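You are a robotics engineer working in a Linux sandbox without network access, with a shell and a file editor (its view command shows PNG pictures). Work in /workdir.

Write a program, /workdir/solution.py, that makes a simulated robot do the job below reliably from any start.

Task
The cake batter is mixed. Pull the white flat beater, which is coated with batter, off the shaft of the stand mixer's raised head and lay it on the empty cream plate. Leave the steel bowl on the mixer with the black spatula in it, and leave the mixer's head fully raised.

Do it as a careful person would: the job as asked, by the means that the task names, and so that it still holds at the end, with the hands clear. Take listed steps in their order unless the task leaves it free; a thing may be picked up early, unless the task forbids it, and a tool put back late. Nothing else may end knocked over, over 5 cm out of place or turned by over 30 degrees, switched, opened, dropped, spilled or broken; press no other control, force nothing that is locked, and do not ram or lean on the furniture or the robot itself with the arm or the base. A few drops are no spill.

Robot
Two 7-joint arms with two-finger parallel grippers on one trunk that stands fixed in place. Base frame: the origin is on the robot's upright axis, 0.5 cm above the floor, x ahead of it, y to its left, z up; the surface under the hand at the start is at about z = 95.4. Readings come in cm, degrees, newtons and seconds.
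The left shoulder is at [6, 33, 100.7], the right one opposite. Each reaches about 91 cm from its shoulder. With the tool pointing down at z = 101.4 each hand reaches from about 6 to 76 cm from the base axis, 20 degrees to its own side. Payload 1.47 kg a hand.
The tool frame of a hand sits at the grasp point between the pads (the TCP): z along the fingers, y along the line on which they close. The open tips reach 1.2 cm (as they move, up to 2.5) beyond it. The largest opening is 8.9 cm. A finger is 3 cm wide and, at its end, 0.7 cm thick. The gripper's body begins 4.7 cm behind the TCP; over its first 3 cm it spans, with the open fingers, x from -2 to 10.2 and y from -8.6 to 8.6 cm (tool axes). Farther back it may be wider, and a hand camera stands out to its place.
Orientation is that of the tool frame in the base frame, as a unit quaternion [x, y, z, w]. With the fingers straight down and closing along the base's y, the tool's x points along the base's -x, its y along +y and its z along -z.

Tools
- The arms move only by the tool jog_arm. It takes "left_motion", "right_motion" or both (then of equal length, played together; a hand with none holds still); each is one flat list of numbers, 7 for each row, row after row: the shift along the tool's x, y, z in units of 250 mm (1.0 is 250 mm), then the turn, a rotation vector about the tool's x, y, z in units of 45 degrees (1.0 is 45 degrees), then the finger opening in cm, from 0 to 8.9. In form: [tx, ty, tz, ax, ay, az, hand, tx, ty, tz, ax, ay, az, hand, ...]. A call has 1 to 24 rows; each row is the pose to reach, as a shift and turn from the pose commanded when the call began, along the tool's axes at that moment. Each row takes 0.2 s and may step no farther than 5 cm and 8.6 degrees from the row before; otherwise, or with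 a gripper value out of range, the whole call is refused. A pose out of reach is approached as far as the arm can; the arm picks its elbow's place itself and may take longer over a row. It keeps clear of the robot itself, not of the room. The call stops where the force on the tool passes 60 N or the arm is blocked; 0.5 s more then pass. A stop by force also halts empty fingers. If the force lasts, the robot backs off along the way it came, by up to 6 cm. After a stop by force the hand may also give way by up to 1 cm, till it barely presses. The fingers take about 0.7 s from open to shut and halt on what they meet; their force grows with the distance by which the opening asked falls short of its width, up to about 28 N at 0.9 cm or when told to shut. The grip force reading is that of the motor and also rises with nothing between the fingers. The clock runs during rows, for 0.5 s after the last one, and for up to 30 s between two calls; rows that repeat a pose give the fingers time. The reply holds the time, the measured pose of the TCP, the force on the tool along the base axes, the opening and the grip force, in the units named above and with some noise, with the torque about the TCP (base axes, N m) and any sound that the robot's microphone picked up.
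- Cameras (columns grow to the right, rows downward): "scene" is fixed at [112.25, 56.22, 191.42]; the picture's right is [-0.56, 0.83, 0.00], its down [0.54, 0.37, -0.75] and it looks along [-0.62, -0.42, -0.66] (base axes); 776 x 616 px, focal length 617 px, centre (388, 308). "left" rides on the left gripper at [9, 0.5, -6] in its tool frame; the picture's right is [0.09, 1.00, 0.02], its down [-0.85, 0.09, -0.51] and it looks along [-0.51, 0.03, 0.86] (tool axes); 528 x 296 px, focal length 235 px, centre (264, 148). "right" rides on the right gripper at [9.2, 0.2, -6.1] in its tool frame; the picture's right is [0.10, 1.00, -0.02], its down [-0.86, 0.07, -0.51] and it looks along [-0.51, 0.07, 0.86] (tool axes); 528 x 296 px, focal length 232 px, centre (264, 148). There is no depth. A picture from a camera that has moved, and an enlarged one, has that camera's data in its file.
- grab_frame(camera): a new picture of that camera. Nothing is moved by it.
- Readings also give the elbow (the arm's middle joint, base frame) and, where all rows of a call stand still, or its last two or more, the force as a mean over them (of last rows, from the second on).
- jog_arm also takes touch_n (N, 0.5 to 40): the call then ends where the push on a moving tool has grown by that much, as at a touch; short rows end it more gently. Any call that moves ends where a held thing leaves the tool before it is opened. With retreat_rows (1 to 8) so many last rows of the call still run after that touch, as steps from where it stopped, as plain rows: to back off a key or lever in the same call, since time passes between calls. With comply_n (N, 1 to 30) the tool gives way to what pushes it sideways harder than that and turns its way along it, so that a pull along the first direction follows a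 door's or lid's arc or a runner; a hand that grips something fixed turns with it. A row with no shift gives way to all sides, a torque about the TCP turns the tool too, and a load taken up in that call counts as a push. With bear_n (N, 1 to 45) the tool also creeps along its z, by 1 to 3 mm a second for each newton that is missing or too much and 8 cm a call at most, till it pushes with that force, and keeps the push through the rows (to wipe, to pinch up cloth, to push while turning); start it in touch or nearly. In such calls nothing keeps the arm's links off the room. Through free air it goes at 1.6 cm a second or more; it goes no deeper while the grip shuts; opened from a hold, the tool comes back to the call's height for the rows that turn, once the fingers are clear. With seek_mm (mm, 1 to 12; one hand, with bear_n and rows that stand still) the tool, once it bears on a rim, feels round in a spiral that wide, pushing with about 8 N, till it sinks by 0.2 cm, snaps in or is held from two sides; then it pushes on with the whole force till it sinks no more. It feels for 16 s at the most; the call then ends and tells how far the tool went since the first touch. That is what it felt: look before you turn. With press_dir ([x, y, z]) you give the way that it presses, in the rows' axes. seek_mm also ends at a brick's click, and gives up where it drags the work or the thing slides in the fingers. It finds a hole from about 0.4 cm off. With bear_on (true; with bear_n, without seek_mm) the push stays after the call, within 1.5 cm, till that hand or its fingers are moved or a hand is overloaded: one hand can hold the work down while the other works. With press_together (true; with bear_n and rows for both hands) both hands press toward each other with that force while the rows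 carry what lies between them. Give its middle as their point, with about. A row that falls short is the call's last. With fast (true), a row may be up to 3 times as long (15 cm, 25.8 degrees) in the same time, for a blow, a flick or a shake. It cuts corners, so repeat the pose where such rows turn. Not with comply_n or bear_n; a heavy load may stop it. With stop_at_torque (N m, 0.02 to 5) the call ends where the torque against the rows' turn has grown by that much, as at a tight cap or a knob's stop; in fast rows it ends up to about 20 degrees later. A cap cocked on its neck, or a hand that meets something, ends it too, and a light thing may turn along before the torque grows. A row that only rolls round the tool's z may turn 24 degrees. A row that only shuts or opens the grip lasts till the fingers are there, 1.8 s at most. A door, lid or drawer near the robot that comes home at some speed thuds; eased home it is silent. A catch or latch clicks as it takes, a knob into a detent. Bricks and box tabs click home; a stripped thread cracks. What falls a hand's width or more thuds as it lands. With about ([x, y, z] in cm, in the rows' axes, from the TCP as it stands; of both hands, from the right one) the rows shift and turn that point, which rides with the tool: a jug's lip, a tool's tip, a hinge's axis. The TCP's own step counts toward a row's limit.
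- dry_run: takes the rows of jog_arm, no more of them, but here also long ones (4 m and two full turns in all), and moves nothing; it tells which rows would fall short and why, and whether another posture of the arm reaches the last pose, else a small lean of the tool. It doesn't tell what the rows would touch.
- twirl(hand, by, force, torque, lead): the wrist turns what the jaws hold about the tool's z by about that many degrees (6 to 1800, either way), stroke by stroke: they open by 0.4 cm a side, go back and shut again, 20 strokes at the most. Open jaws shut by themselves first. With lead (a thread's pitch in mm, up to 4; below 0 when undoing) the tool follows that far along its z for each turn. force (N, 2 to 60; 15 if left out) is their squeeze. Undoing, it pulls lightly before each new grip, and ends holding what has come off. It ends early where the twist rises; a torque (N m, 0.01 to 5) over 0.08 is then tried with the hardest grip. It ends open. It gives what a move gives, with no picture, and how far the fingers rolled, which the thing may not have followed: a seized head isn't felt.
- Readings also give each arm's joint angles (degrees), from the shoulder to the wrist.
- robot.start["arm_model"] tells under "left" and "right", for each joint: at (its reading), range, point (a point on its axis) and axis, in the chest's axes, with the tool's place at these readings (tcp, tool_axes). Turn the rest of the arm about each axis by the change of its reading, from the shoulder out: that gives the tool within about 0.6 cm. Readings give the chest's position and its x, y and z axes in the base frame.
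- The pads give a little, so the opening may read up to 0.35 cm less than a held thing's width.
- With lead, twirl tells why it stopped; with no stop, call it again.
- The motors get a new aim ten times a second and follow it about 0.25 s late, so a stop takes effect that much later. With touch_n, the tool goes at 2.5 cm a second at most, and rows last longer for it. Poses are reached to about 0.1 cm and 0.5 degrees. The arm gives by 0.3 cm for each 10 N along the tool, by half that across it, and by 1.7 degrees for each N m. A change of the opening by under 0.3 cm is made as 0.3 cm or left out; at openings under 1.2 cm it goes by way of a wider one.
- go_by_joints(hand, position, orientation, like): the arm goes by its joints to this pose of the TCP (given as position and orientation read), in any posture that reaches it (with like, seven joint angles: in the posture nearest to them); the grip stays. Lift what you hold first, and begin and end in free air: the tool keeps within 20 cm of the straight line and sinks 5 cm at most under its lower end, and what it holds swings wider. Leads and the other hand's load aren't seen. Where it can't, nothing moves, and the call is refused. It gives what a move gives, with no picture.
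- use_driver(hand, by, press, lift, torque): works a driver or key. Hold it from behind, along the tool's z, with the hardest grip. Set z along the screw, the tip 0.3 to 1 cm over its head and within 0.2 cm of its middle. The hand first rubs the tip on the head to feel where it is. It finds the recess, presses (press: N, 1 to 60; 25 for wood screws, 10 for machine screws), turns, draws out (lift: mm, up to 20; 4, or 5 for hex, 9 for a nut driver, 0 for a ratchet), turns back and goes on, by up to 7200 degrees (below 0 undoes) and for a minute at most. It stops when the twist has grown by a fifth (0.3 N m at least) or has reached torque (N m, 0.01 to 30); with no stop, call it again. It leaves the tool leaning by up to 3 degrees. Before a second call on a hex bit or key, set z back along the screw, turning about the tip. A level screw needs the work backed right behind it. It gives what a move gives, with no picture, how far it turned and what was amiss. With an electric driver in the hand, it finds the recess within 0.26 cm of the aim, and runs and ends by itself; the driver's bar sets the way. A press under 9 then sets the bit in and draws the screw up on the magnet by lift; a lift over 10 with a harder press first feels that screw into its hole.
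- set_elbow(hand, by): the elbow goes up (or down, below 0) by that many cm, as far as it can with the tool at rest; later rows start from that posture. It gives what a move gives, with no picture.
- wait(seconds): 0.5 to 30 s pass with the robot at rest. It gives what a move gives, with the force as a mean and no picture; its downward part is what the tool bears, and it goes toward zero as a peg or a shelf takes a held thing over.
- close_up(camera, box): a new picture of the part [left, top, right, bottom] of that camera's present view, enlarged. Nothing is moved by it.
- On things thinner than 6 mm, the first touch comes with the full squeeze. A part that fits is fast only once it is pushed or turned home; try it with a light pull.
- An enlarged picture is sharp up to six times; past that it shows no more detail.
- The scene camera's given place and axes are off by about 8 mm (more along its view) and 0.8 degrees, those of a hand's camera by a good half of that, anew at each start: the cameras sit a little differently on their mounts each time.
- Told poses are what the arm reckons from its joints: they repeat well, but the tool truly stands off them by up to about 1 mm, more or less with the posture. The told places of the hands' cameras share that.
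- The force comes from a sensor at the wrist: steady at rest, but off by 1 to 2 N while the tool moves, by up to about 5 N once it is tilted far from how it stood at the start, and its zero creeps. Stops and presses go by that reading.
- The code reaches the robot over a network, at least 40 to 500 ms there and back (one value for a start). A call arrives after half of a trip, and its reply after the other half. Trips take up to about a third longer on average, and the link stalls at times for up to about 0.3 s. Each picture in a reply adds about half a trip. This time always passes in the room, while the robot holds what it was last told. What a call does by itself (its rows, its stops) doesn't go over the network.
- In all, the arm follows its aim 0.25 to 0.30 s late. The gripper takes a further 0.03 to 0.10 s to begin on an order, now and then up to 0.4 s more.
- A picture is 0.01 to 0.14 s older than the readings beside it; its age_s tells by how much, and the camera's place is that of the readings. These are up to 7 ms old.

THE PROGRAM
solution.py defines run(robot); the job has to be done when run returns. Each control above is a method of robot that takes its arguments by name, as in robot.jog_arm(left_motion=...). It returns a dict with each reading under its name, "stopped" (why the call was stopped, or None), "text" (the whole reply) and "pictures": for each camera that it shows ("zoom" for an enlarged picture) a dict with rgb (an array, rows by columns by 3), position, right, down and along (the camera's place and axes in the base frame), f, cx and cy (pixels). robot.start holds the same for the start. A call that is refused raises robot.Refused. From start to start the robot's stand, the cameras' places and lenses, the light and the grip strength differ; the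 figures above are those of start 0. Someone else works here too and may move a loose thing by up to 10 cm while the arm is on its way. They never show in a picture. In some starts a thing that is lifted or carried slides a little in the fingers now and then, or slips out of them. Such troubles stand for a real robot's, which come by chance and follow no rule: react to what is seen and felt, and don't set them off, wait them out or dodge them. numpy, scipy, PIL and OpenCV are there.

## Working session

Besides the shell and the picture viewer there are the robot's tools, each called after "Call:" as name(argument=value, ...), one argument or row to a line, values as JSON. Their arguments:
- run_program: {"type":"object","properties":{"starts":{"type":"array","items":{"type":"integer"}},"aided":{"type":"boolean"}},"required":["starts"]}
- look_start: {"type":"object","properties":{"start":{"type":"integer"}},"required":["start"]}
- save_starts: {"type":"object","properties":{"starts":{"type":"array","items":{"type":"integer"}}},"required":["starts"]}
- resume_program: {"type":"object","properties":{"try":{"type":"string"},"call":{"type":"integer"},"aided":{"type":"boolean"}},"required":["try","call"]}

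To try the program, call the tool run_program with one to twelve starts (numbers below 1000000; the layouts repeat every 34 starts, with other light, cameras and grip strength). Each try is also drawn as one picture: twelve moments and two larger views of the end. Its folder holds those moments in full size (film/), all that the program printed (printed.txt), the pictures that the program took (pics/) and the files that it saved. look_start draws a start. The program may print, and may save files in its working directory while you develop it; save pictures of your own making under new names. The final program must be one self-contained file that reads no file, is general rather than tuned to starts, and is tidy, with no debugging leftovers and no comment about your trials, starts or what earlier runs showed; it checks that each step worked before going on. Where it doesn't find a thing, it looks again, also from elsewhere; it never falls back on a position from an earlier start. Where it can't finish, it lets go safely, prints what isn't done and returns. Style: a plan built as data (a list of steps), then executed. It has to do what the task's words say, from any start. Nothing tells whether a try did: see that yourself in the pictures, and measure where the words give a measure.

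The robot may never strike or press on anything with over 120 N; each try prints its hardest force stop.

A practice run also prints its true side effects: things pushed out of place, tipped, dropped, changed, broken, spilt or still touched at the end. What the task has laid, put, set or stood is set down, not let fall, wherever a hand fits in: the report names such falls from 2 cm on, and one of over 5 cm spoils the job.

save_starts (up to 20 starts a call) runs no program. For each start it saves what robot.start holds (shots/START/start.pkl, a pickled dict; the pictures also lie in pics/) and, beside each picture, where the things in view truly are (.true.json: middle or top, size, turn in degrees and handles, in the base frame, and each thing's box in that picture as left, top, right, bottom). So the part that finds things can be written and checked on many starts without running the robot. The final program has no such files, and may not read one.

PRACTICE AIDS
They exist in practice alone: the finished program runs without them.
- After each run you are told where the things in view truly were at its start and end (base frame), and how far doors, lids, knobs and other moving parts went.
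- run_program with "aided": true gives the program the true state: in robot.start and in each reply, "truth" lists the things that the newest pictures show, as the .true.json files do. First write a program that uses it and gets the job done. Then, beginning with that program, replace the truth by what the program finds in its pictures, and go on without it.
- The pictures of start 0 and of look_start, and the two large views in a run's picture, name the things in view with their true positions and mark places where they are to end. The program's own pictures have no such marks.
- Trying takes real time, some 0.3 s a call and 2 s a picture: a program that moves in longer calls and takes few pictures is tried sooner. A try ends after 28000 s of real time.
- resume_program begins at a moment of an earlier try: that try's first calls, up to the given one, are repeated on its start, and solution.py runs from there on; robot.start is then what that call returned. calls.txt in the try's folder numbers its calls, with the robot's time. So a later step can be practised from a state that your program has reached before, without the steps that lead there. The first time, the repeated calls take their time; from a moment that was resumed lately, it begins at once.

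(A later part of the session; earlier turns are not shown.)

```bash
cd /workdir && ls && wc -l src/*.py dev/*.py && cat build.sh && cat src/00_head.py src/10_geom.py src/20_shapes.py src/25_vision.py
```

```text
__pycache__
build.sh
dev
pics
runs
shots
solution.py
src
start0
   23 src/00_head.py
   46 src/10_geom.py
   73 src/20_shapes.py
  116 src/25_vision.py
   73 src/30_arm.py
  130 src/40_plan.py
   82 src/50_things.py
  165 src/60_robot.py
  271 src/70_job.py
   19 dev/e1.py
    6 dev/e2.py
   20 dev/e3.py
   21 dev/e4.py
   26 dev/env.py
   35 dev/kin.py
   64 dev/lib.py
   15 dev/mont.py
   22 dev/t.py
   13 dev/tab.py
   58 dev/wrap.py
 1278 total
#!/bin/sh
cd /workdir; cat src/*.py > solution.py; for f in "$@"; do cat dev/$f.py >> solution.py; done; python3 -m py_compile solution.py
from itertools import product

import cv2
import numpy as np
from scipy import ndimage, optimize
from scipy.spatial.transform import Rotation

HANDS = ("left", "right")
FULL_OPENING = 8.9
LINK_RADII = (6.5, 7, 6, 6, 6.5, 6.5, 6, 5.5, 5, 4.5, 5, 5.5, 5.5, 5.5)
STRAIGHT_ELBOW = 35
RANDOM = np.random.default_rng(0)

JOINT_WEIGHTS = np.array([0.6, 1.0, 0.5, 0.7, 0.3, 0.5, 0.25])

TONE_MIX = np.float32([[0.33, 0.8, 0.8], [0.33, 0.8, -0.8], [0.33, -1.6, 0]])
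APPROACH_OPENING = 4.5
PULL_LENGTH = 3.0
STEADY_FORCE = 18
STIFFNESS = 35
HOVER = 10


# ---------------------------------------------------------------- geometry

X, Y, Z = np.eye(3)


def unit(v):
    v = np.asarray(v, float)
    return v / np.maximum(np.linalg.norm(v, axis=-1, keepdims=True), 1e-9)


def length(v):
    return np.linalg.norm(v, axis=-1)


def turn(axis, degrees):
    return Rotation.from_rotvec(np.multiply.outer(np.radians(degrees), axis)).as_matrix()


def pose(axes=np.eye(3), place=(0, 0, 0)):
    """A 4 x 4 rigid transform, or a stack of them."""
    axes = np.asarray(axes, float)
    frame = np.zeros(axes.shape[:-2] + (4, 4))
    frame[..., :3, :3], frame[..., :3, 3], frame[..., 3, 3] = axes, place, 1
    return frame


def shifted(frame, by):
    return pose(frame[..., :3, :3], frame[..., :3, 3] + by)


def backed(frame, by):
    """The tool's pose drawn back along its fingers."""
    return shifted(frame, -by * frame[..., :3, 2])


def apply(frame, points):
    points = np.asarray(points, float)
    if points.ndim == 1:
        return frame[..., :3, :3] @ points + frame[..., :3, 3]
    return points @ np.swapaxes(frame[..., :3, :3], -1, -2) + frame[..., None, :3, 3]


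def span(a, b, count):
    return np.linspace(np.asarray(a, float), np.asarray(b, float), count)


# ---------------------------------------------------------------- drawings of the things, in cm

def resampled(corners, spacing):
    """Evenly spaced points along a line through the corners, and its direction at each."""
    corners = np.array(corners, float)
    run = np.r_[0, np.cumsum(length(np.diff(corners, axis=0)))]
    marks = np.linspace(0, run[-1], max(2, round(run[-1] / spacing)) + 1)
    ends, middles = (np.transpose([np.interp(at, run, c) for c in corners.T])
                     for at in (marks, (marks[1:] + marks[:-1]) / 2))
    return middles, unit(np.diff(ends, axis=0))


def edge(corners, spacing, radius=0.0, away_from=(0, 0, 0)):
    """Outline rows (point, direction, outward, radius) for a sharp edge, or for one side of a round bar."""
    points, directions = resampled(corners, spacing)
    return np.float32(np.c_[points, directions, points - away_from, np.full(len(points), radius)])


def bar(corners, spacing, radius):
    """Outline rows for both sides of a round bar."""
    return np.vstack([edge(corners, spacing, side * radius, (31, 17, 23)) for side in (-1, 1)])


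def hoop(centre, radius, first, second, start=0, end=360):
    angles = np.radians(np.linspace(start, end, 61))[:, None]
    return centre + radius * (np.cos(angles) * first + np.sin(angles) * second)


def moved(frame, outline):
    rows = outline[:, :9].reshape(-1, 3, 3) @ frame[:3, :3].T
    rows[:, 0] += frame[:3, 3]
    return np.float32(np.c_[rows.reshape(-1, 9), outline[:, 9]])


def blade(*corners):
    return [(0, up, side) for side, up in corners]


BLADE_RIM = blade((-6.55, -5.7), (-6.7, -7), (-6.4, -8.7), (-5.7, -10.3), (-4.6, -11.9), (-3, -13.3), (-1.5, -14),
                  (0, -14.2), (1.5, -13.95), (3, -13.25), (4.5, -11.95), (5.6, -10.3), (6.35, -8.5), (6.65, -7), (6.5, -6))
SHOULDERS = blade((6.3, -5.5), (5.7, -4.85), (4.7, -4.45), (1, -4), (-1, -4), (-4.7, -4.45), (-5.7, -4.9))
RAISED_HEAD = pose(turn(X, 33))
SEATED_BEATER = RAISED_HEAD @ pose(turn(Y, -26))
GRIP_AHEAD = 1.3
FINGER = np.array([(-1.45, 4.45, -1.2), (-1.45, 4.45, 1.2), (1.45, 4.45, 1.2), (1.45, 5.15, 1.25), (1.45, 5.35, -1.8)])

FINGERS_OUTLINE = np.vstack([edge(FINGER[k:k + 2] * (1, side, 1), spacing)
                             for side in (-1, 1) for k, spacing in enumerate((0.3, 0.25, 0.12, 0.3))])


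def beater_outline(spacing):
    return np.vstack([
        edge(BLADE_RIM, spacing, 0.5, (0, -8, 0)), edge(BLADE_RIM[-3:], spacing, -0.5, (0, -8, 0)),
        bar(SHOULDERS[:4], spacing, 0.33), bar(SHOULDERS[4:], spacing, 0.33),
        bar(blade((0, -0.4), (0, -3)), spacing * 0.7, 0.95), bar(blade((0, -4.5), (0, -5.9)), spacing, 0.4),
        bar(blade((1.4, -8.5), (4, -10.1)), spacing, 0.58), edge(blade((-0.9, -0.25), (0.9, -0.25)), spacing * 0.7),
        edge(blade((-4.2, -7.75), (-2, -8.1), (-0.7, -7.7)), spacing)])


def head_outline(spacing):
    stripe = [(-5.85, 5.9, -17), (-5.85, 5.9, -2.7), (-5.85, 7.5, -2.7), (-5.85, 7.5, -17)]
    return np.vstack([edge(hoop((0, up, 1.55), radius, Z, -X, -10, 160), spacing)
                      for up, radius in ((1.6, 3.5), (3.2, 4.8), (5, 4.9))] + [edge(stripe, 2 * spacing)])


def mixer_outline(spacing):
    return np.vstack([moved(SEATED_BEATER, beater_outline(spacing)), edge(hoop((0, -7.7, -12.2), 11, X, Y), 1.6 * spacing)])


def plate_outline(spacing):
    return edge(hoop((0, 0, 0), 10.4, X, Y), spacing)


# ---------------------------------------------------------------- seeing

class View:
    """A picture with its camera. Slack is how far (cm) what it shows may lie off by the camera's own error."""

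    def __init__(self, picture, slack, correction=np.eye(4)):
        self.rgb, self.slack = picture["rgb"], slack
        self.f, self.centre = picture["f"], np.array([picture["cx"], picture["cy"]])
        axes = np.c_[picture["right"], picture["down"], picture["along"]]
        self.frame = correction @ pose(axes, picture["position"])
        self.fields = {}

    def project(self, points):
        local = apply(np.linalg.inv(self.frame), points)
        return self.centre + self.f * local[..., :2] / np.maximum(local[..., 2:], 1)

    def edges(self, blur):
        """Each pixel's edge direction as a vector at twice its angle, about 1 long on a clear edge."""
        level = int(round(2 * np.log2(max(blur, 0.7))))
        if level not in self.fields:
            blur = 2 ** (level / 2)
            fine = max(0.8, 0.35 * blur)
            tones = np.log(self.rgb.astype(np.float32) + 25) @ TONE_MIX
            tones = cv2.GaussianBlur(tones, (0, 0), fine)
            dx, dy = (cv2.Sobel(tones, -1, *order) / 8 for order in ((1, 0), (0, 1)))
            tensor = np.stack([(dx * dx - dy * dy).sum(2), (2 * dx * dy).sum(2), (dx * dx + dy * dy).sum(2)], 2)
            near = cv2.GaussianBlur(tensor, (0, 0), blur)
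            wide = cv2.GaussianBlur(tensor[..., 2], (0, 0), 2 * blur + 1)
            floor = 0.02 ** 2 / (fine * blur)
            self.fields[level] = near[..., :2] / np.sqrt((near[..., 2] + floor) * (2 * wide + floor))[..., None]
        return self.fields[level]

    def sample(self, field, local):
        """A field's values where points of the camera's frame appear."""
        depth = np.where(local[..., 2:] > 1, local[..., 2:], 1e-3)
        where = np.clip(self.centre - 0.5 + self.f * local[..., :2] / depth, -9, 9999).astype(np.float32)
        return cv2.remap(field, where, None, cv2.INTER_LINEAR)

    def match(self, outline, frames, scales, tolerance):
        """How well the outline lies on the picture's edges, in each of the frames: about 1 at best, 0 by chance."""
        local = (np.linalg.inv(self.frame) @ frames).astype(np.float32)
        field = self.edges(tolerance * self.f / max(np.median(length(local[:, :3, 3])), 5))
        axes = local[:, :3, :3].transpose(0, 2, 1)
        scales = np.reshape(scales, (-1, 1, 1)).astype(np.float32)
        points = scales * (outline[:, :3] @ axes) + local[:, None, :3, 3]
        normals = np.cross(points, outline[:, 3:6] @ axes)
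        normals /= length(normals)[..., None] + 1e-6
        side = np.sign(np.sum(normals * (outline[:, 6:9] @ axes), -1, keepdims=True))
        found = self.sample(field, points + side * scales * outline[:, 9:] * normals)
        a, b = normals[..., 0], normals[..., 1]
        return np.mean((found[..., 0] * (a * a - b * b) + found[..., 1] * 2 * a * b) / (a * a + b * b + 1e-6), 1)


def climb(score, guess, spread, tolerances):
    """The parameters near a guess that score best, by sampling ever closer round the best samples."""
    mean, shape = np.array(guess, float), np.diag(np.square(spread))
    for tolerance in tolerances:
        for _ in range(8):
            samples = RANDOM.multivariate_normal(mean, shape, 30 * len(mean), method="eigh")
            best = samples[np.argsort(-score(samples, tolerance))[:len(samples) // 6]]
            shape = 0.35 * shape + 0.65 * (best - mean).T @ (best - mean) / len(best)
            mean = best.mean(0)
        shape *= 3
    return mean


def fit(outline, views, frame, scale, spread, tolerances, about=None):
    """Fit an outline to the views; gives its frame, its scale and its match in each view.

    Spread is the doubt about the guess: shifts along and turns about some axes (its own if none), and scale.
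    """
    free, about = np.flatnonzero(spread), frame if about is None else about
    within = np.linalg.inv(about) @ frame

    def placed(samples):
        change = np.zeros((len(samples), 7))
        change[:, free] = samples[:, :len(free)]
        motion = pose(Rotation.from_rotvec(change[:, 3:6], degrees=True).as_matrix(), change[:, :3])
        return about @ motion @ within, scale + change[:, 6]

    def matches(samples, tolerance):
        frames, scales = placed(samples)
        errors = samples[:, len(free):].reshape(len(samples), -1, 2)
        return np.array([view.match(outline, shifted(frames, view.slack * errors[:, k] @ view.frame[:3, :2].T), scales, tolerance)
                         for k, view in enumerate(views)])

    def score(samples, tolerance):
        return matches(samples, tolerance).sum(0) - 0.015 * np.sum(samples[:, len(free):] ** 2, 1)

    spread = np.r_[np.take(spread, free), np.full(2 * len(views), 0.7)]
    best = climb(score, np.zeros(len(spread)), spread, tolerances)[None]
    frames, scales = placed(best)
    return frames[0], scales[0], matches(best, tolerances[-1])[:, 0]


def best_fit(outline, views, guesses, spread, tolerances, about=None):
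    fits = [fit(outline, views, frame, scale, spread, tolerances, about) for frame, scale in guesses]
    return max(fits, key=lambda found: found[2].sum())


def search(outline, views, low, high, variants, count=4, step=1.5):
    """The likeliest frames and scales of an outline in a region, out of some (axes, scale) variants."""
    grid = np.stack(np.meshgrid(*(np.arange(a, b + step, step) for a, b in zip(low, high)), indexing="ij"), -1)
    parts = np.array_split(grid.reshape(-1, 3), grid.size // 6000 + 1)
    totals = np.zeros((len(variants),) + grid.shape[:3])
    for total, (axes, scale) in zip(totals, variants):
        for view in views:
            found = [view.match(outline, pose(np.tile(axes, (len(part), 1, 1)), part), scale, 0.4 * step) for part in parts]
            total += ndimage.maximum_filter(np.concatenate(found).reshape(total.shape), 1 + 2 * round(view.slack / step))
    best = totals.max(0)
    peaks = np.argwhere(best == ndimage.maximum_filter(best, 5))
    peaks = [tuple(peak) for peak in peaks[np.argsort(-best[tuple(peaks.T)])[:count]]]
    chosen = [variants[np.argmax(totals[(slice(None),) + peak])] for peak in peaks]
    return [(pose(axes, grid[peak]), scale) for peak, (axes, scale) in zip(peaks, chosen)]
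```

```bash
cd /workdir && cat src/30_arm.py src/40_plan.py src/50_things.py
```

```text
# ---------------------------------------------------------------- arms

def gripper_balls(opening):
    """Balls (x, y, z, radius) that cover a gripper and its camera, in the tool frame."""
    half, ahead = opening / 2, 1.3 * (1 - (opening / FULL_OPENING) ** 2)
    balls = [(0, 0, -27, 5.2), (0, 0, -22, 4.8), (0, 0, -17, 4.2), (0, 0, -13, 4.2), (5, 0, -10, 1.5), (7.5, 0, -8.5, 1.5),
             (9.6, -1, -7, 2), (9.6, 1, -7, 2)]
    for side in (-1, 1):
        balls += [(0, 2 * side, -10, 3.4), (0, 2.6 * side, -7, 2.6),
                  (0, side * (half + 2.6), ahead - 5.8, 1.9), (0, side * (half + 1.3), ahead - 3.2, 1.5)]
        balls += [(x, side * (half + 0.4), ahead + z, 0.7) for x in (-0.8, 0.8) for z in (0.5, -1.2)]
    return np.array(balls, float)


class Arm:
    """Kinematics of one arm, for many postures at once."""

    def __init__(self, start, hand):
        model = start["arm_model"][hand]
        chest = pose(np.transpose(start["chest axes"]), start["chest position"])
        self.zero = np.array(model["at"])
        self.low, self.high = np.transpose(model["range"]) + [[4], [-4]]
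        self.points = apply(chest, model["point"])
        self.axes = unit(model["axis"] @ chest[:3, :3].T)
        self.tool = chest @ pose(Rotation.from_matrix(np.transpose(model["tool_axes"])).as_matrix(), model["tcp"])

    def forward(self, joints):
        """Tool poses, and a point on each joint's axis and its direction."""
        frame, points, axes = pose(np.tile(np.eye(3), (len(joints), 1, 1))), [], []
        for point, axis, angle in zip(self.points, self.axes, (joints - self.zero).T):
            points.append(apply(frame, point))
            axes.append(frame[:, :3, :3] @ axis)
            rotation = turn(axis, angle)
            frame = frame @ pose(rotation, point - rotation @ point)
        return frame @ self.tool, np.stack(points, 1), np.stack(axes, 1)

    def solve(self, targets, seeds, rounds=50):
        """Postures near the seeds for the target poses, and which of them get there."""
        joints = np.array(seeds, float)
        targets = np.broadcast_to(targets, (len(joints), 4, 4))
        todo = np.arange(len(joints))
        for _ in range(rounds):
            if not len(todo):
                break
            tool, points, axes = self.forward(joints[todo])
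            twist = Rotation.from_matrix(targets[todo, :3, :3] @ tool[:, :3, :3].transpose(0, 2, 1)).as_rotvec()
            miss = np.c_[targets[todo, :3, 3] - tool[:, :3, 3], 20 * twist]
            size = length(miss)
            miss *= np.minimum(1, 10 / np.maximum(size, 1e-9))[:, None]
            slope = np.concatenate([np.cross(axes, tool[:, None, :3, 3] - points), 20 * axes], 2)
            for _ in range(2):
                step = (slope @ np.linalg.solve(slope.transpose(0, 2, 1) @ slope + np.eye(6), miss[..., None]))[..., 0]
                slope[((joints[todo] <= self.low) & (step < 0)) | ((joints[todo] >= self.high) & (step > 0))] = 0
            step *= np.minimum(1, 0.4 / np.maximum(np.abs(step).max(1), 1e-9))[:, None]
            joints[todo] = np.clip(joints[todo] + np.degrees(step), self.low, self.high)
            todo = todo[size > 0.03]
        return joints, ~np.isin(np.arange(len(joints)), todo)

    def random_postures(self, count):
        return RANDOM.uniform(self.low, self.high, (count, 7)) * [0.6, 0.7, 0.6, 0.8, 1, 0.8, 1] + [0, 0, 0, 20, 0, 0, 0]

    def balls(self, joints, carried):
        """Centres and radii of balls that cover the arm and what its tool frame carries."""
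        tool, points, axes = self.forward(joints)
        shoulder, upper, elbow, wrist = (points[:, i] for i in (1, 2, 3, 5))
        forearm = axes[:, 4] * np.sign(np.sum(axes[:, 4] * (wrist - elbow), 1))[:, None]
        centres = [shoulder + k * (upper - shoulder) for k in (0, 0.3, 0.6, 0.85)] + [elbow]
        centres += [shoulder + 6 * axes[:, 1], elbow - 6 * axes[:, 3], wrist - 29 * forearm - 4 * axes[:, 3]]
        centres += [wrist - k * forearm for k in (28, 21, 14, 7, 0)] + [wrist + 5 * axes[:, 5]]
        centres = np.concatenate([np.stack(centres, 1), apply(tool, carried[:, :3])], 1)
        return centres, np.r_[LINK_RADII, carried[:, 3]]


# ---------------------------------------------------------------- free space

def box(frame, low, high, rounding=0.0):
    """Signed distance to a box with rounded edges."""
    inverse, middle, half = np.linalg.inv(frame), np.add(low, high) / 2, np.subtract(high, low) / 2

    def distance(points):
        out = np.abs(apply(inverse, points) - middle) - (half - rounding)
        return length(np.maximum(out, 0)) + np.minimum(out.max(-1), 0) - rounding
    return distance


def rod(a, b, radius):
    """Signed distance to a rod with round ends."""
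    a, along = np.asarray(a, float), np.subtract(b, a)
    return lambda p: length(p - a - np.clip((p - a) @ along / (along @ along), 0, 1)[..., None] * along) - radius


def drum(a, b, radius):
    """Signed distance to a cylinder with flat ends."""
    middle, axis, half = np.add(a, b) / 2, unit(np.subtract(b, a)), length(np.subtract(b, a)) / 2

    def distance(points):
        along = (points - middle) @ axis
        out = np.stack([length(points - middle - along[..., None] * axis) - radius, np.abs(along) - half], -1)
        return length(np.maximum(out, 0)) + np.minimum(out.max(-1), 0)
    return distance


def cluster(centres, radii):
    """Signed distance to a set of balls."""
    def distance(points):
        squares = np.sum(points ** 2, -1)[..., None] - 2 * points @ centres.T + np.sum(centres ** 2, -1)
        return (np.sqrt(np.maximum(squares, 0)) - radii).min(-1)
    return distance


def gap(obstacles, centres, radii):
    return np.min([(distance(centres) - radii).min(-1) for distance in obstacles], 0)


TRUNK = [rod((-9, 0, 74), (-9, 0, 150), 4.5), rod((-8, -5, 153), (-8, 5, 153), 9),
         box(pose(), (-16, -45, 60), (16, 45, 78))]


class Space:
    """The postures that one arm can take among some obstacles, and ways between them."""

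    def __init__(self, arm, carried, obstacles):
        self.arm, self.carried, self.obstacles = arm, carried, obstacles + TRUNK

    def clearance(self, joints):
        centres, radii = self.arm.balls(np.atleast_2d(joints), self.carried)
        hand = len(LINK_RADII)
        foot = rod(centres[0, 0], centres[0, 0] - 27 * Z, 7)(centres[:, hand - 2:]) - radii[hand - 2:]
        own = length(centres[:, hand:, None] - centres[:, None, :8]) - radii[hand:, None] - radii[:8]
        return np.min([gap(self.obstacles, centres, radii), foot.min(1), own.min((1, 2))], 0)

    def is_open(self, a, b, margin):
        """Whether the straight way keeps the margin, which may shrink toward a tight end."""
        count = int(np.abs(b - a).sum() / 3) + 3
        room = self.clearance(span(a, b, count))
        ramp = 0.15 * np.arange(count)
        return np.all(room > np.minimum(margin, np.minimum(room[0] + ramp, room[-1] + ramp[::-1]) - 0.3))

    def choose(self, routes, costs, near, margin, tries=24):
        """The best of several routes of tool poses: its index and its postures, or None.

        A route begins with its hardest pose, and the arm must get from each pose to the next without turning over.
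        """
        routes = np.asarray(routes)
        index = np.repeat(np.arange(len(routes)), tries)
        seeds = self.arm.random_postures(len(index))
        seeds[::tries] = near
        chain, room = seeds[:, None], np.full(len(index), 8.0)
        for k in range(routes.shape[1]):
            joints, good = self.arm.solve(routes[index, k], chain[:, -1])
            good &= (joints[:, 3] > STRAIGHT_ELBOW) & ((np.abs(joints - chain[:, -1]).max(1) < 60) | (k == 0))
            if good.any():
                room[good] = np.minimum(room[good], self.clearance(joints[good]))
                good &= room > margin
            if not good.any():
                return None
            index, room, chain = index[good], room[good], np.concatenate([chain, joints[:, None]], 1)[good]
        elbow_height = self.arm.forward(chain[:, 1])[1][:, 3, 2]
        total = np.broadcast_to(costs, len(routes))[index] + self.strain(chain[:, 1:], near).max(1) - 4 * elbow_height
        best = np.argmin(total + 150 / (room - margin + 0.5))
        return index[best], chain[best, 1:]

    def strain(self, joints, near):
        """How awkward postures are: far from a given one, stretched, or close to the joints' limits."""
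        to_limit = np.minimum(joints - self.arm.low, self.arm.high - joints)
        cramp = np.maximum(25 - to_limit, 0).sum(-1) + np.maximum(STRAIGHT_ELBOW + 25 - joints[..., 3], 0)
        return 0.5 * np.abs(joints - near) @ JOINT_WEIGHTS + 3 * cramp

    def way(self, start, goal, margin=3.0):
        """Postures that lead from start to goal by straight joint moves, or None."""
        if self.is_open(start, goal, margin):
            return [goal]
        trees = [[[start]], [[goal]]]
        for k in range(300):
            grown, other = trees[k % 2], trees[1 - k % 2]
            via = start + RANDOM.uniform() * (goal - start) + RANDOM.normal(0, min(15 + k / 3, 70), 7)
            via = np.clip(via, self.arm.low, self.arm.high)
            if self.clearance(via)[0] < margin:
                continue
            branch, rest = (min(tree, key=lambda way: np.abs(way[-1] - via) @ JOINT_WEIGHTS) for tree in (grown, other))
            if self.is_open(branch[-1], via, margin):
                grown.append(branch + [via])
                if self.is_open(via, rest[-1], margin):
                    return self.shortened((branch + [via] + rest[::-1])[::1 - 2 * (k % 2)], margin)
        return None

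    def shortened(self, way, margin):
        kept = [0]
        while kept[-1] < len(way) - 1:
            here = kept[-1]
            kept.append(next(k for k in range(len(way) - 1, here, -1)
                             if k == here + 1 or self.is_open(way[here], way[k], margin)))
        return [way[k] for k in kept[1:]]

    def hops(self, a, b):
        """A straight joint move, cut into pieces in which the tool goes nearly straight too."""
        track = self.arm.forward(span(a, b, 13))[0][:, :3, 3]
        sinks = min(track[0, 2], track[-1, 2]) - track[:, 2].min()
        if np.abs(b - a).max() < 30 and sinks < 2 and length(track - span(track[0], track[-1], 13)).max() < 8:
            return [b]
        return self.hops(a, (a + b) / 2) + self.hops((a + b) / 2, b)


# ---------------------------------------------------------------- the things

class Thing:
    """Something that was found: its frame, and its size against the drawings above."""

    def __init__(self, frame, scale):
        self.frame, self.scale = frame, scale

    def at(self, *point):
        return apply(self.frame, self.scale * np.array(point, float))


class Beater(Thing):
    """Origin at the sleeve's mouth, x across the blade's plane, y up the shaft."""

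    def middle(self):
        return self.at(0, -7.4, 0)

    def balls(self):
        frame = resampled(BLADE_RIM + SHOULDERS, 1.2)[0]
        inside = [(0, a, b) for a in (-7, -9, -11, -12.5) for b in (-3, -1, 1, 3)]
        centres = np.vstack([frame, inside, span((0, -0.8, 0), (0, -5, 0), 5)])
        radii = np.r_[np.full(len(centres) - 5, 0.6), np.ones(5)]
        return np.c_[apply(self.frame, self.scale * centres), self.scale * radii]

    def grasp(self, roll, pitch, below_mouth):
        """A tool pose on the sleeve: rolled round it from square on, and pitched toward its mouth.

        The camera goes on the side where it stands away from the beater.
        """
        z = turn(Y, roll) @ turn(Z, pitch) @ X
        x = unit(Y - z[1] * z) * (1 if pitch > 0 else -1)
        return self.frame @ pose(np.c_[x, np.cross(z, x), z], -below_mouth * self.scale * Y - GRIP_AHEAD * z)


class Mixer(Thing):
    """Origin at the mouth of the seated beater's sleeve, y level toward the column, z up."""

    def __init__(self, frame, scale):
        super().__init__(frame, scale)
        self.head = Thing(frame @ RAISED_HEAD, scale)
        self.seated = Beater(frame @ SEATED_BEATER, scale)
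        self.across, self.up_shaft, self.to_nose = self.head.frame[:3, :3].T
        self.counter = self.at(0, 0, -33.9)[2]

    def block(self, low, high):
        return box(self.frame, self.scale * np.array(low), self.scale * np.array(high))

    def body(self):
        head, s = self.head, self.scale
        return [box(head.frame, s * np.array((-5.9, 4.6, -23)), s * np.array((5.9, 15.4, 7.7)), 2.5),
                drum(head.at(0, 1.6, 1.55), head.at(0, 5, 1.55), 3.7 * s),
                drum(head.at(0, 2.6, 1.55), head.at(0, 5, 1.55), 4.9 * s),
                self.block((-5.5, 3.5, -34), (5.5, 18, -8.5)), self.block((-10.7, -17, -34), (10.7, 21, -30)),
                drum(self.at(0, -7.7, -34), self.at(0, -7.7, -12), 11.2 * s),
                rod(self.at(-2.9, -14, -16.6), self.at(-5.8, -21.8, -4.8), 1.3)]

    def surroundings(self):
        """Room left for whatever else stands on the counter: behind the mixer, beyond it and past the board."""
        return [self.block((-18, 26, -34), (90, 90, 12)), self.block((20, -8, -34), (90, 90, -16)),
                self.block((-32, -160, -34), (90, -76, -12))]

    def worktop(self, height):
        return self.block((-32, -200, -130), (120, 200, -33.9 + height))

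    def press(self, swing, tilt):
        """A tool pose with the edge of the shut fingertips on the nose of the head."""
        z = turn(Z, swing) @ turn(Y, tilt) @ X
        x = unit(Z - z[2] * z)
        return self.head.frame @ pose(np.c_[x, np.cross(z, x), z], self.scale * np.array((0, 11.3, 7.6)) - 2.5 * z + 1.5 * x)


class Plate(Thing):
    """Origin at the middle of the rim."""

    def above(self, points):
        """How high points are over the dish, or over the utensils that may lie round it."""
        radius = length(points[..., :2] - self.frame[:2, 3]) / self.scale
        surface = np.interp(radius, (5.5, 10.4, 12, 14), (-1.5, 0, 0, 4.5))
        return points[..., 2] - self.frame[2, 3] - self.scale * surface
```

```bash
cd /workdir && cat src/60_robot.py src/70_job.py
```

```text
# ---------------------------------------------------------------- the robot

class Trouble(Exception):
    """A step did not work."""


class Slipped(Trouble):
    """The beater has left the fingers."""


class Link:
    """Makes the robot's calls and keeps its latest readings."""

    def __init__(self, robot):
        self.robot, self.readings = robot, dict(robot.start)

    def call(self, control, **arguments):
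        try:
            reply = getattr(self.robot, control)(**arguments)
        except self.robot.Refused as refusal:
            raise Trouble(f"{control} was refused: {refusal}") from None
        self.readings.update(reply)
        return reply


class Camera:
    def __init__(self, link, name, slack):
        self.link, self.name, self.slack = link, name, slack

    def correction(self):
        return np.eye(4)

    def look(self, at=None, radius=0):
        """A new view: the whole picture, or a close-up of a ball round a point if that is in sight."""
        whole = View(self.link.call("grab_frame", camera=self.name)["pictures"][self.name], self.slack, self.correction())
        if at is None:
            return whole
        size, middle = np.array(whole.rgb.shape[1::-1]), whole.project(at)
        half = np.abs(whole.project(at + radius * np.vstack([np.eye(3), -np.eye(3)])) - middle).max() * size / size[1]
        if np.any(middle < 0) or np.any(middle > size) or half[1] > 0.4 * size[1]:
            return whole
        middle = np.clip(middle, half, size - half)
        reply = self.link.call("close_up", camera=self.name, box=[int(v) for v in (*(middle - half), *(middle + half))])
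        return View(reply["pictures"]["zoom"], self.slack, self.correction())


class Hand(Camera):
    """An arm with its gripper and camera."""

    def __init__(self, link, name):
        super().__init__(link, name, 0.6)
        self.arm, self.opening, self.held = Arm(link.readings, name), FULL_OPENING, None
        self.mount = View(link.robot.start["pictures"][name], 0, np.linalg.inv(self.pose))
        self.finger_views, self.offset = [self.mount], np.zeros(3)

    def reading(self, what):
        return np.array(self.link.readings[f"{self.name}_{what}"], float)

    @property
    def pose(self):
        return pose(Rotation.from_quat(self.reading("orientation")).as_matrix(), self.reading("position"))

    @property
    def joints(self):
        return self.reading("joint angles")

    def carried(self):
        return np.vstack([gripper_balls(self.reading("gripper_width"))] + ([self.held.balls()] if self.held else []))

    def shape(self, postures=None):
        """The arm as an obstacle, as it stands or in some postures."""
        centres, radii = self.arm.balls(self.joints[None] if postures is None else postures, self.carried())
        return cluster(centres.reshape(-1, 3), np.tile(radii, len(centres)))

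    def correction(self):
        return pose(place=self.pose[:3, :3] @ self.offset)

    def calibrate(self):
        """Find where the camera truly sits from where it sees the open fingers."""
        picture = self.link.call("grab_frame", camera=self.name)["pictures"][self.name]
        self.finger_views.append(View(picture, 0, np.linalg.inv(self.pose)))
        guesses = [(pose(place=k * self.mount.frame[:3, 2]), 1) for k in (-1, -0.5, 0, 0.5, 1)]
        frame, _, match = best_fit(FINGERS_OUTLINE, self.finger_views, guesses, (0.3, 0.3, 0.3, 0, 0, 0, 0), (0.2, 0.1, 0.05))
        if match.max() > 0.6:
            self.offset, self.slack = -frame[:3, 3], 0.25

    def act(self, control, **arguments):
        reply = self.link.call(control, **arguments)
        if self.held and self.reading("gripper_width") < 0.3:
            self.held = None
            raise Slipped("the beater slipped out of the fingers")
        return reply

    def rows(self, shifts, turns=(0, 0, 0), **options):
        """One jog; shifts (cm) and turns (degrees) are in the tool's axes."""
        shifts = np.array(shifts, float)
        table = np.c_[shifts / 25, np.broadcast_to(turns, shifts.shape) / 45, np.full(len(shifts), self.opening)]
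        return self.act("jog_arm", **{f"{self.name}_motion": table.ravel().tolist()}, **options)

    def glide(self, target, step=2.5, **options):
        """Go straight to a pose; tells whether something stopped the hand."""
        for _ in range(6):
            change = np.linalg.inv(self.pose) @ target
            twist = Rotation.from_matrix(change[:3, :3]).as_rotvec(degrees=True)
            count = int(max(length(change[:3, 3]) / step, length(twist) / min(7, 5 * step))) + 1
            shares = np.arange(1, min(count, 24) + 1)[:, None] / count
            if self.rows(shares * change[:3, 3], shares * twist, **options)["stopped"]:
                return True
            if count <= 24:
                break
        return False

    def reach(self, target, step=2.5, **options):
        if self.glide(target, step, **options) or length(self.pose[:3, 3] - target[:3, 3]) > 1:
            raise Trouble(f"the {self.name} hand did not get where it was sent")

    def nudge(self, by):
        """Shift the commanded pose a little (base axes), then rest to feel the force."""
        return self.rows(np.outer((0.5, 1, 1, 1, 1), by @ self.pose[:3, :3]))

    def force(self):
        self.act("wait", seconds=0.5)
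        return self.reading("contact_force")

    def set_fingers(self, opening, **options):
        self.opening = opening
        self.rows(np.zeros((3, 3)), **options)

    def travel(self, space, goal):
        """Go to a posture along a free way, in short hops so that the arm keeps to that way."""
        for attempt in range(5):
            way = space.way(self.joints, goal, 3.0 + attempt % 3)
            if way is None:
                continue
            for hop in [hop for a, b in zip([self.joints] + way, way) for hop in space.hops(a, b)]:
                self.hop(hop)
                if np.abs(self.joints - hop).max() > 20:
                    break
            else:
                return
        raise Trouble(f"the {self.name} arm found no free way")

    def hop(self, joints):
        tool = self.arm.forward(joints[None])[0][0]
        try:
            stopped = self.act("go_by_joints", hand=self.name, position=tool[:3, 3].tolist(), like=joints.tolist(),
                               orientation=Rotation.from_matrix(tool[:3, :3]).as_quat().tolist())["stopped"]
        except Slipped:
            raise
        except Trouble:
            stopped = self.glide(tool)
        if stopped:
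            raise Trouble(f"the {self.name} arm met something")

    def vantages(self, eyes, target):
        """Tool poses that put the camera at one of the eyes, facing the target, any way up."""
        poses = []
        for eye in eyes:
            along = unit(np.subtract(target, eye))
            right = unit(np.cross(along, Z))
            rolled = np.c_[right, np.cross(along, right), along] @ turn(Z, (-30, 0, 30, 150, 180, 210))
            poses += list(pose(rolled, eye) @ np.linalg.inv(self.mount.frame))
        return np.array(poses)[:, None]


# ---------------------------------------------------------------- the job

class Job:
    def __init__(self, robot):
        self.link = Link(robot)
        self.scene = Camera(self.link, "scene", 1.5)
        self.left, self.right = Hand(self.link, "left"), Hand(self.link, "right")
        self.taker, self.helper = self.right, self.left
        self.mixer = self.plate = self.beater = self.grip = self.pull_postures = self.laying = None

    # ---- moving about

    def obstacles(self):
        if self.mixer is None:
            return [box(pose(), (20, -200, 0), (200, 200, 108)), box(pose(), (42, -200, 0), (200, 200, 152))]
        found = self.mixer.body() + self.mixer.surroundings() + [self.mixer.worktop(7)]
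        if not self.taker.held:
            balls = self.beater.balls()
            found.append(cluster(balls[:, :3], balls[:, 3]))
        return found

    def other(self, hand):
        return self.left if hand is self.right else self.right

    def space(self, hand):
        return Space(hand.arm, hand.carried(), self.obstacles() + [self.other(hand).shape()])

    def face(self, hand, target, eyes):
        """Bring a hand's camera to one of the eyes, the first ones being the better; tells whether it got there."""
        space, routes = self.space(hand), hand.vantages(eyes, target)
        choice = space.choose(routes, np.repeat(15 * np.arange(len(eyes)), len(routes) // len(eyes)), hand.joints, 2.5)
        if choice:
            hand.travel(space, choice[1][0])
            hand.force()
        return bool(choice)

    # ---- finding things

    def find_mixer(self):
        headings = [(turn(Z, heading), 0.96) for heading in (-8, 8, 24)]
        for height, aside in ((134, 0), (145, 8), (126, -8)):
            for hand, y in ((self.right, -18), (self.left, 24)):
                self.face(hand, (62, 15 + aside, 118), [(x, y + aside, height + up) for x in (24, 28, 20) for up in (0, 5)])
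                hand.calibrate()
            views = [self.left.look(), self.right.look(), self.scene.look()]
            guesses = search(mixer_outline(2.5), views, (40, -10, 105), (92, 50, 145), headings, 6)
            frame, scale, match = best_fit(mixer_outline(1), views, guesses, (1, 1, 1, 0, 0, 6, 0.05), (1, 0.5, 0.25))
            if match.mean() > 0.3:
                self.mixer = Mixer(frame, scale)
                self.measure_mixer((self.left, self.right, self.scene))
                return
        raise Trouble("the mixer was not found")

    def measure_mixer(self, cameras):
        views = [camera.look(self.mixer.at(0, -6, -6), 13) for camera in cameras]
        guesses = [(self.mixer.frame, self.mixer.scale)] * 3
        frame, scale, match = best_fit(mixer_outline(0.6), views, guesses, (0.4, 0.4, 0.4, 0, 0, 2, 0.015), (0.3, 0.15, 0.1))
        if match.mean() < 0.3:
            raise Trouble("the mixer is not where it was seen")
        self.mixer = Mixer(frame, scale)
        self.beater = self.mixer.seated

    def spot_plate(self, views):
        x, y, _ = self.mixer.frame[:3, 3]
        sizes = [(np.eye(3), self.mixer.scale * k) for k in (0.95, 1.05)]
        guesses = search(plate_outline(2), views, (x - 25, y - 72, self.mixer.counter + 2),
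                         (x + 35, y - 24, self.mixer.counter + 4), sizes)
        frame, scale, match = best_fit(plate_outline(1), views, guesses, (1, 1, 0.6, 0, 0, 0, 0.03), (1, 0.5, 0.25))
        if match.mean() > 0.3:
            self.plate = Plate(frame, scale)
        return match.mean() > 0.3

    def find_plate(self):
        for aside in (0, -15, 15):
            middle = self.mixer.at(3, -44, -31)
            self.face(self.right, middle, [middle + (-back, aside, up) for back in (32, 40, 48) for up in (36, 42)])
            self.right.calibrate()
            if self.spot_plate([self.right.look(), self.scene.look()]):
                return
        raise Trouble("the plate was not found")

    # ---- taking the beater off

    def pull_route(self, grasp):
        off = shifted(grasp, -PULL_LENGTH * self.mixer.up_shaft)
        return [grasp, backed(grasp, 7), backed(grasp, 15), backed(grasp, 7), off, shifted(off, self.lift())]

    def lift(self):
        return self.mixer.frame[:3, :3] @ (0, -2, 6)

    def choose_grip(self):
        grips = [(roll, pitch, 1.3) for roll in range(18, 67, 8) for pitch in range(15, 50, 6)]
        space = Space(self.right.arm, gripper_balls(APPROACH_OPENING), self.obstacles()[:-1])
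        choice = space.choose([self.pull_route(self.beater.grasp(*grip)) for grip in grips],
                              [2 * roll + 2 * abs(pitch - 25) for roll, pitch, _ in grips], self.right.joints, 0.8)
        if choice is None:
            raise Trouble("the beater is out of reach")
        self.grip, self.pull_postures = grips[choice[0]], choice[1]

    def steady_head(self):
        hand, mixer = self.helper, self.mixer
        hand.set_fingers(0)
        leans = [(swing, tilt) for swing in (-30, -15, 0, 15, 30) for tilt in (9, 16, 24, 32)]
        routes = [[shifted(mixer.press(*lean), k * mixer.to_nose) for k in (3.5, 6)] for lean in leans]
        space = Space(hand.arm, hand.carried(), self.obstacles() + [self.taker.shape(self.pull_postures[:5])])
        choice = space.choose(routes, [abs(swing) + abs(tilt - 24) for swing, tilt in leans], hand.joints, 1.0)
        if choice is None:
            raise Trouble("the mixer's head is out of reach")
        hand.travel(self.space(hand), choice[1][1])
        hand.reach(routes[choice[0]][0])
        rest = hand.force()
        if not hand.glide(shifted(hand.pose, -5 * mixer.to_nose), 0.25, touch_n=5):
            raise Trouble("the fingers did not meet the mixer's head")
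        wanted = STEADY_FORCE * unit(mixer.to_nose - 0.2 * mixer.up_shaft)
        for _ in range(8):
            lacking = wanted - (hand.reading("contact_force") - rest)
            if length(lacking) < 4:
                return
            hand.nudge(-lacking / STIFFNESS)
        if lacking @ mixer.to_nose > STEADY_FORCE / 2:
            raise Trouble("the mixer's head gives way")

    def grip_sleeve(self):
        hand = self.taker
        hand.travel(self.space(hand), self.pull_postures[2])
        hand.force()
        hand.calibrate()
        views = [hand.look(self.beater.middle(), 10)]
        self.measure_seated(views)
        hand.opening = APPROACH_OPENING
        hand.reach(backed(self.beater.grasp(*self.grip), 5))
        hand.force()
        views.append(hand.look())
        self.measure_seated(views)
        hand.reach(self.beater.grasp(*self.grip), 0.5, touch_n=6)
        self.rest = hand.force()
        hand.set_fingers(0)
        if abs(hand.reading("gripper_width") - 2 * self.beater.scale) > 0.4:
            raise Trouble("the fingers did not close on the sleeve")

    def measure_seated(self, views):
        for view in views:
            view.slack = 0.08
        guesses = [(self.beater.frame, self.beater.scale)] * 3
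        frame, scale, match = best_fit(beater_outline(0.5), views, guesses, (0.4, 0.4, 0.4, 0, 2, 0, 0), (0.3, 0.15, 0.08))
        if match.mean() < 0.25:
            raise Trouble("the beater is not where it was seen")
        self.beater = Beater(frame, scale)

    def pull(self):
        hand, up = self.taker, self.mixer.up_shaft
        began = hand.pose
        hand.held = Beater(np.linalg.inv(began) @ self.beater.frame, self.beater.scale)
        for _ in range(16):
            load, left = hand.reading("contact_force") - self.rest, PULL_LENGTH + (hand.pose - began)[:3, 3] @ up
            if left < 0.2 or load @ up > 48:
                break
            hand.nudge((load - (load @ up) * up) / (1.5 * STIFFNESS) - min(left, 0.45) * up)
        if load @ up > 4:
            raise Trouble("the beater did not come off")

    def release_head(self):
        hand = self.helper
        hand.nudge(0.8 * self.mixer.to_nose)
        hand.reach(backed(shifted(hand.pose, 4 * self.mixer.to_nose), 2), 1.5)
        hand.glide(backed(hand.pose, 10))

    def lift_clear(self):
        self.taker.reach(shifted(self.taker.pose, self.lift()), 0.5, touch_n=8)
        self.measure_held((self.taker, self.scene))

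    def measure_held(self, cameras):
        """See how the beater sits in the fingers: it may have rolled, swung or slid between the pads."""
        hand, held = self.taker, self.taker.held
        views = [camera.look(apply(hand.pose, held.middle()), 12) for camera in cameras]
        up = unit(held.frame[:3, 1] * (1, 0, 1))
        pinch = hand.pose @ pose(np.c_[np.cross(up, Y), up, Y], GRIP_AHEAD * Z)
        within = np.linalg.inv(pinch) @ hand.pose @ held.frame
        guesses = [(pinch @ pose(turn(Z, swing) @ turn(Y, roll)) @ within, held.scale)
                   for swing in (-20, 0, 20) for roll in (-40, -20, 0, 20, 40)]
        frame, _, match = best_fit(beater_outline(0.8), views, guesses, (0.4, 0.4, 0.05, 1, 8, 8, 0), (0.8, 0.4, 0.15), pinch)
        if match.mean() > 0.2:
            hand.held = Beater(np.linalg.inv(hand.pose) @ frame, held.scale)

    # ---- laying it on the plate

    def choose_laying(self):
        """The tool pose at which the beater just meets the plate, and a posture for hovering over it."""
        hand, held, plate = self.taker, self.taker.held, self.plate
        face_up = turn(Y, 90 * np.sign(held.frame[2, 0]))
        to_tool = np.linalg.inv(shifted(held.frame, held.middle() - held.frame[:3, 3]))
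        beater, gripper = held.balls(), gripper_balls(2 * held.scale + 1)
        inward = unit((hand.arm.points[0] - plate.frame[:3, 3]) * (1, 1, 0))
        options = []
        for heading, nod, bank, short in product(range(0, 360, 15), (0, 5), (-12, 0, 12), (0, 1.5, 3)):
            tool = pose(turn(Z, heading) @ turn(X, nod) @ turn(Y, bank) @ face_up, plate.frame[:3, 3] + short * inward) @ to_tool
            beater_gap, gripper_gap = (plate.above(apply(tool, b[:, :3])) - b[:, 3] for b in (beater, gripper))
            sink = min(beater_gap.min(), gripper_gap.min())
            fall = max(0.4 * plate.scale - sink, 0)
            if tool[:3, 2] @ inward < 0.3:
                options.append((60 * fall + 40 * short, shifted(tool, -sink * Z)))
        options.sort(key=lambda option: option[0])
        space = Space(hand.arm, hand.carried()[:3], self.mixer.body() + self.mixer.surroundings() + [self.mixer.worktop(6)])
        for first in range(0, len(options), 80):
            costs, tools = zip(*options[first:first + 80])
            choice = space.choose([[tool, shifted(tool, HOVER * Z)] for tool in tools], np.array(costs), hand.joints, 1.0, 10)
            if choice:
                return tools[choice[0]], choice[1][1]
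        raise Trouble("the plate is out of reach")

    def carry(self):
        self.laying, hover = self.choose_laying()
        self.taker.travel(self.space(self.taker), hover)

    def watch_plate(self):
        hand, middle = self.helper, self.plate.frame[:3, 3]
        home = unit((hand.arm.points[0] - middle) * (1, 1, 0))
        hand.set_fingers(FULL_OPENING)
        self.face(hand, middle + 4 * Z, [middle + far * turn(Z, aside) @ home + up * Z
                                         for far in (30, 40, 50, 60) for aside, up in ((0, 40), (15, 36), (-15, 36))])

    def line_up(self):
        cameras = (self.taker, self.helper, self.scene)
        self.measure_held(cameras)
        self.spot_plate([camera.look() for camera in cameras[1:]])
        self.carry()

    def lay(self):
        hand = self.taker
        hand.reach(shifted(self.laying, 3 * Z), 0.5, touch_n=6)
        if not hand.glide(shifted(self.laying, -2.5 * Z), 0.25, touch_n=4):
            raise Trouble("the plate was not felt")
        self.beater = Beater(hand.pose @ hand.held.frame, hand.held.scale)
        hand.held = None
        hand.opening = 2 * self.beater.scale + 1
        hand.nudge(0.2 * Z)
        hand.reach(backed(hand.pose, 4), 1)
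        hand.reach(shifted(backed(hand.pose, 4), 8 * Z))

    def check(self):
        self.taker.set_fingers(FULL_OPENING)
        views = [camera.look(self.plate.frame[:3, 3], 14) for camera in (self.taker, self.helper, self.scene)]
        frame, scale, match = best_fit(beater_outline(0.8), views, [(self.beater.frame, self.beater.scale)] * 4, (1, 1, 1, 8, 8, 8, 0), (0.8, 0.4, 0.15))
        self.beater = Beater(frame, scale)


PLAN = [
    ("find the mixer", Job.find_mixer),
    ("find the plate", Job.find_plate),
    ("choose the grip", Job.choose_grip),
    ("steady the head", Job.steady_head),
    ("grip the beater's sleeve", Job.grip_sleeve),
    ("pull the beater off", Job.pull),
    ("let go of the head", Job.release_head),
    ("lift the beater clear", Job.lift_clear),
    ("carry it to the plate", Job.carry),
    ("watch", Job.watch_plate),
    ("line up", Job.line_up),
    ("lay", Job.lay),
    ("check", Job.check),
]


def run(robot):
    job = Job(robot)
    for name, step in PLAN:
        try:
            step(job)
        except Trouble as trouble:
            print("not done:", name, trouble)
            return
```

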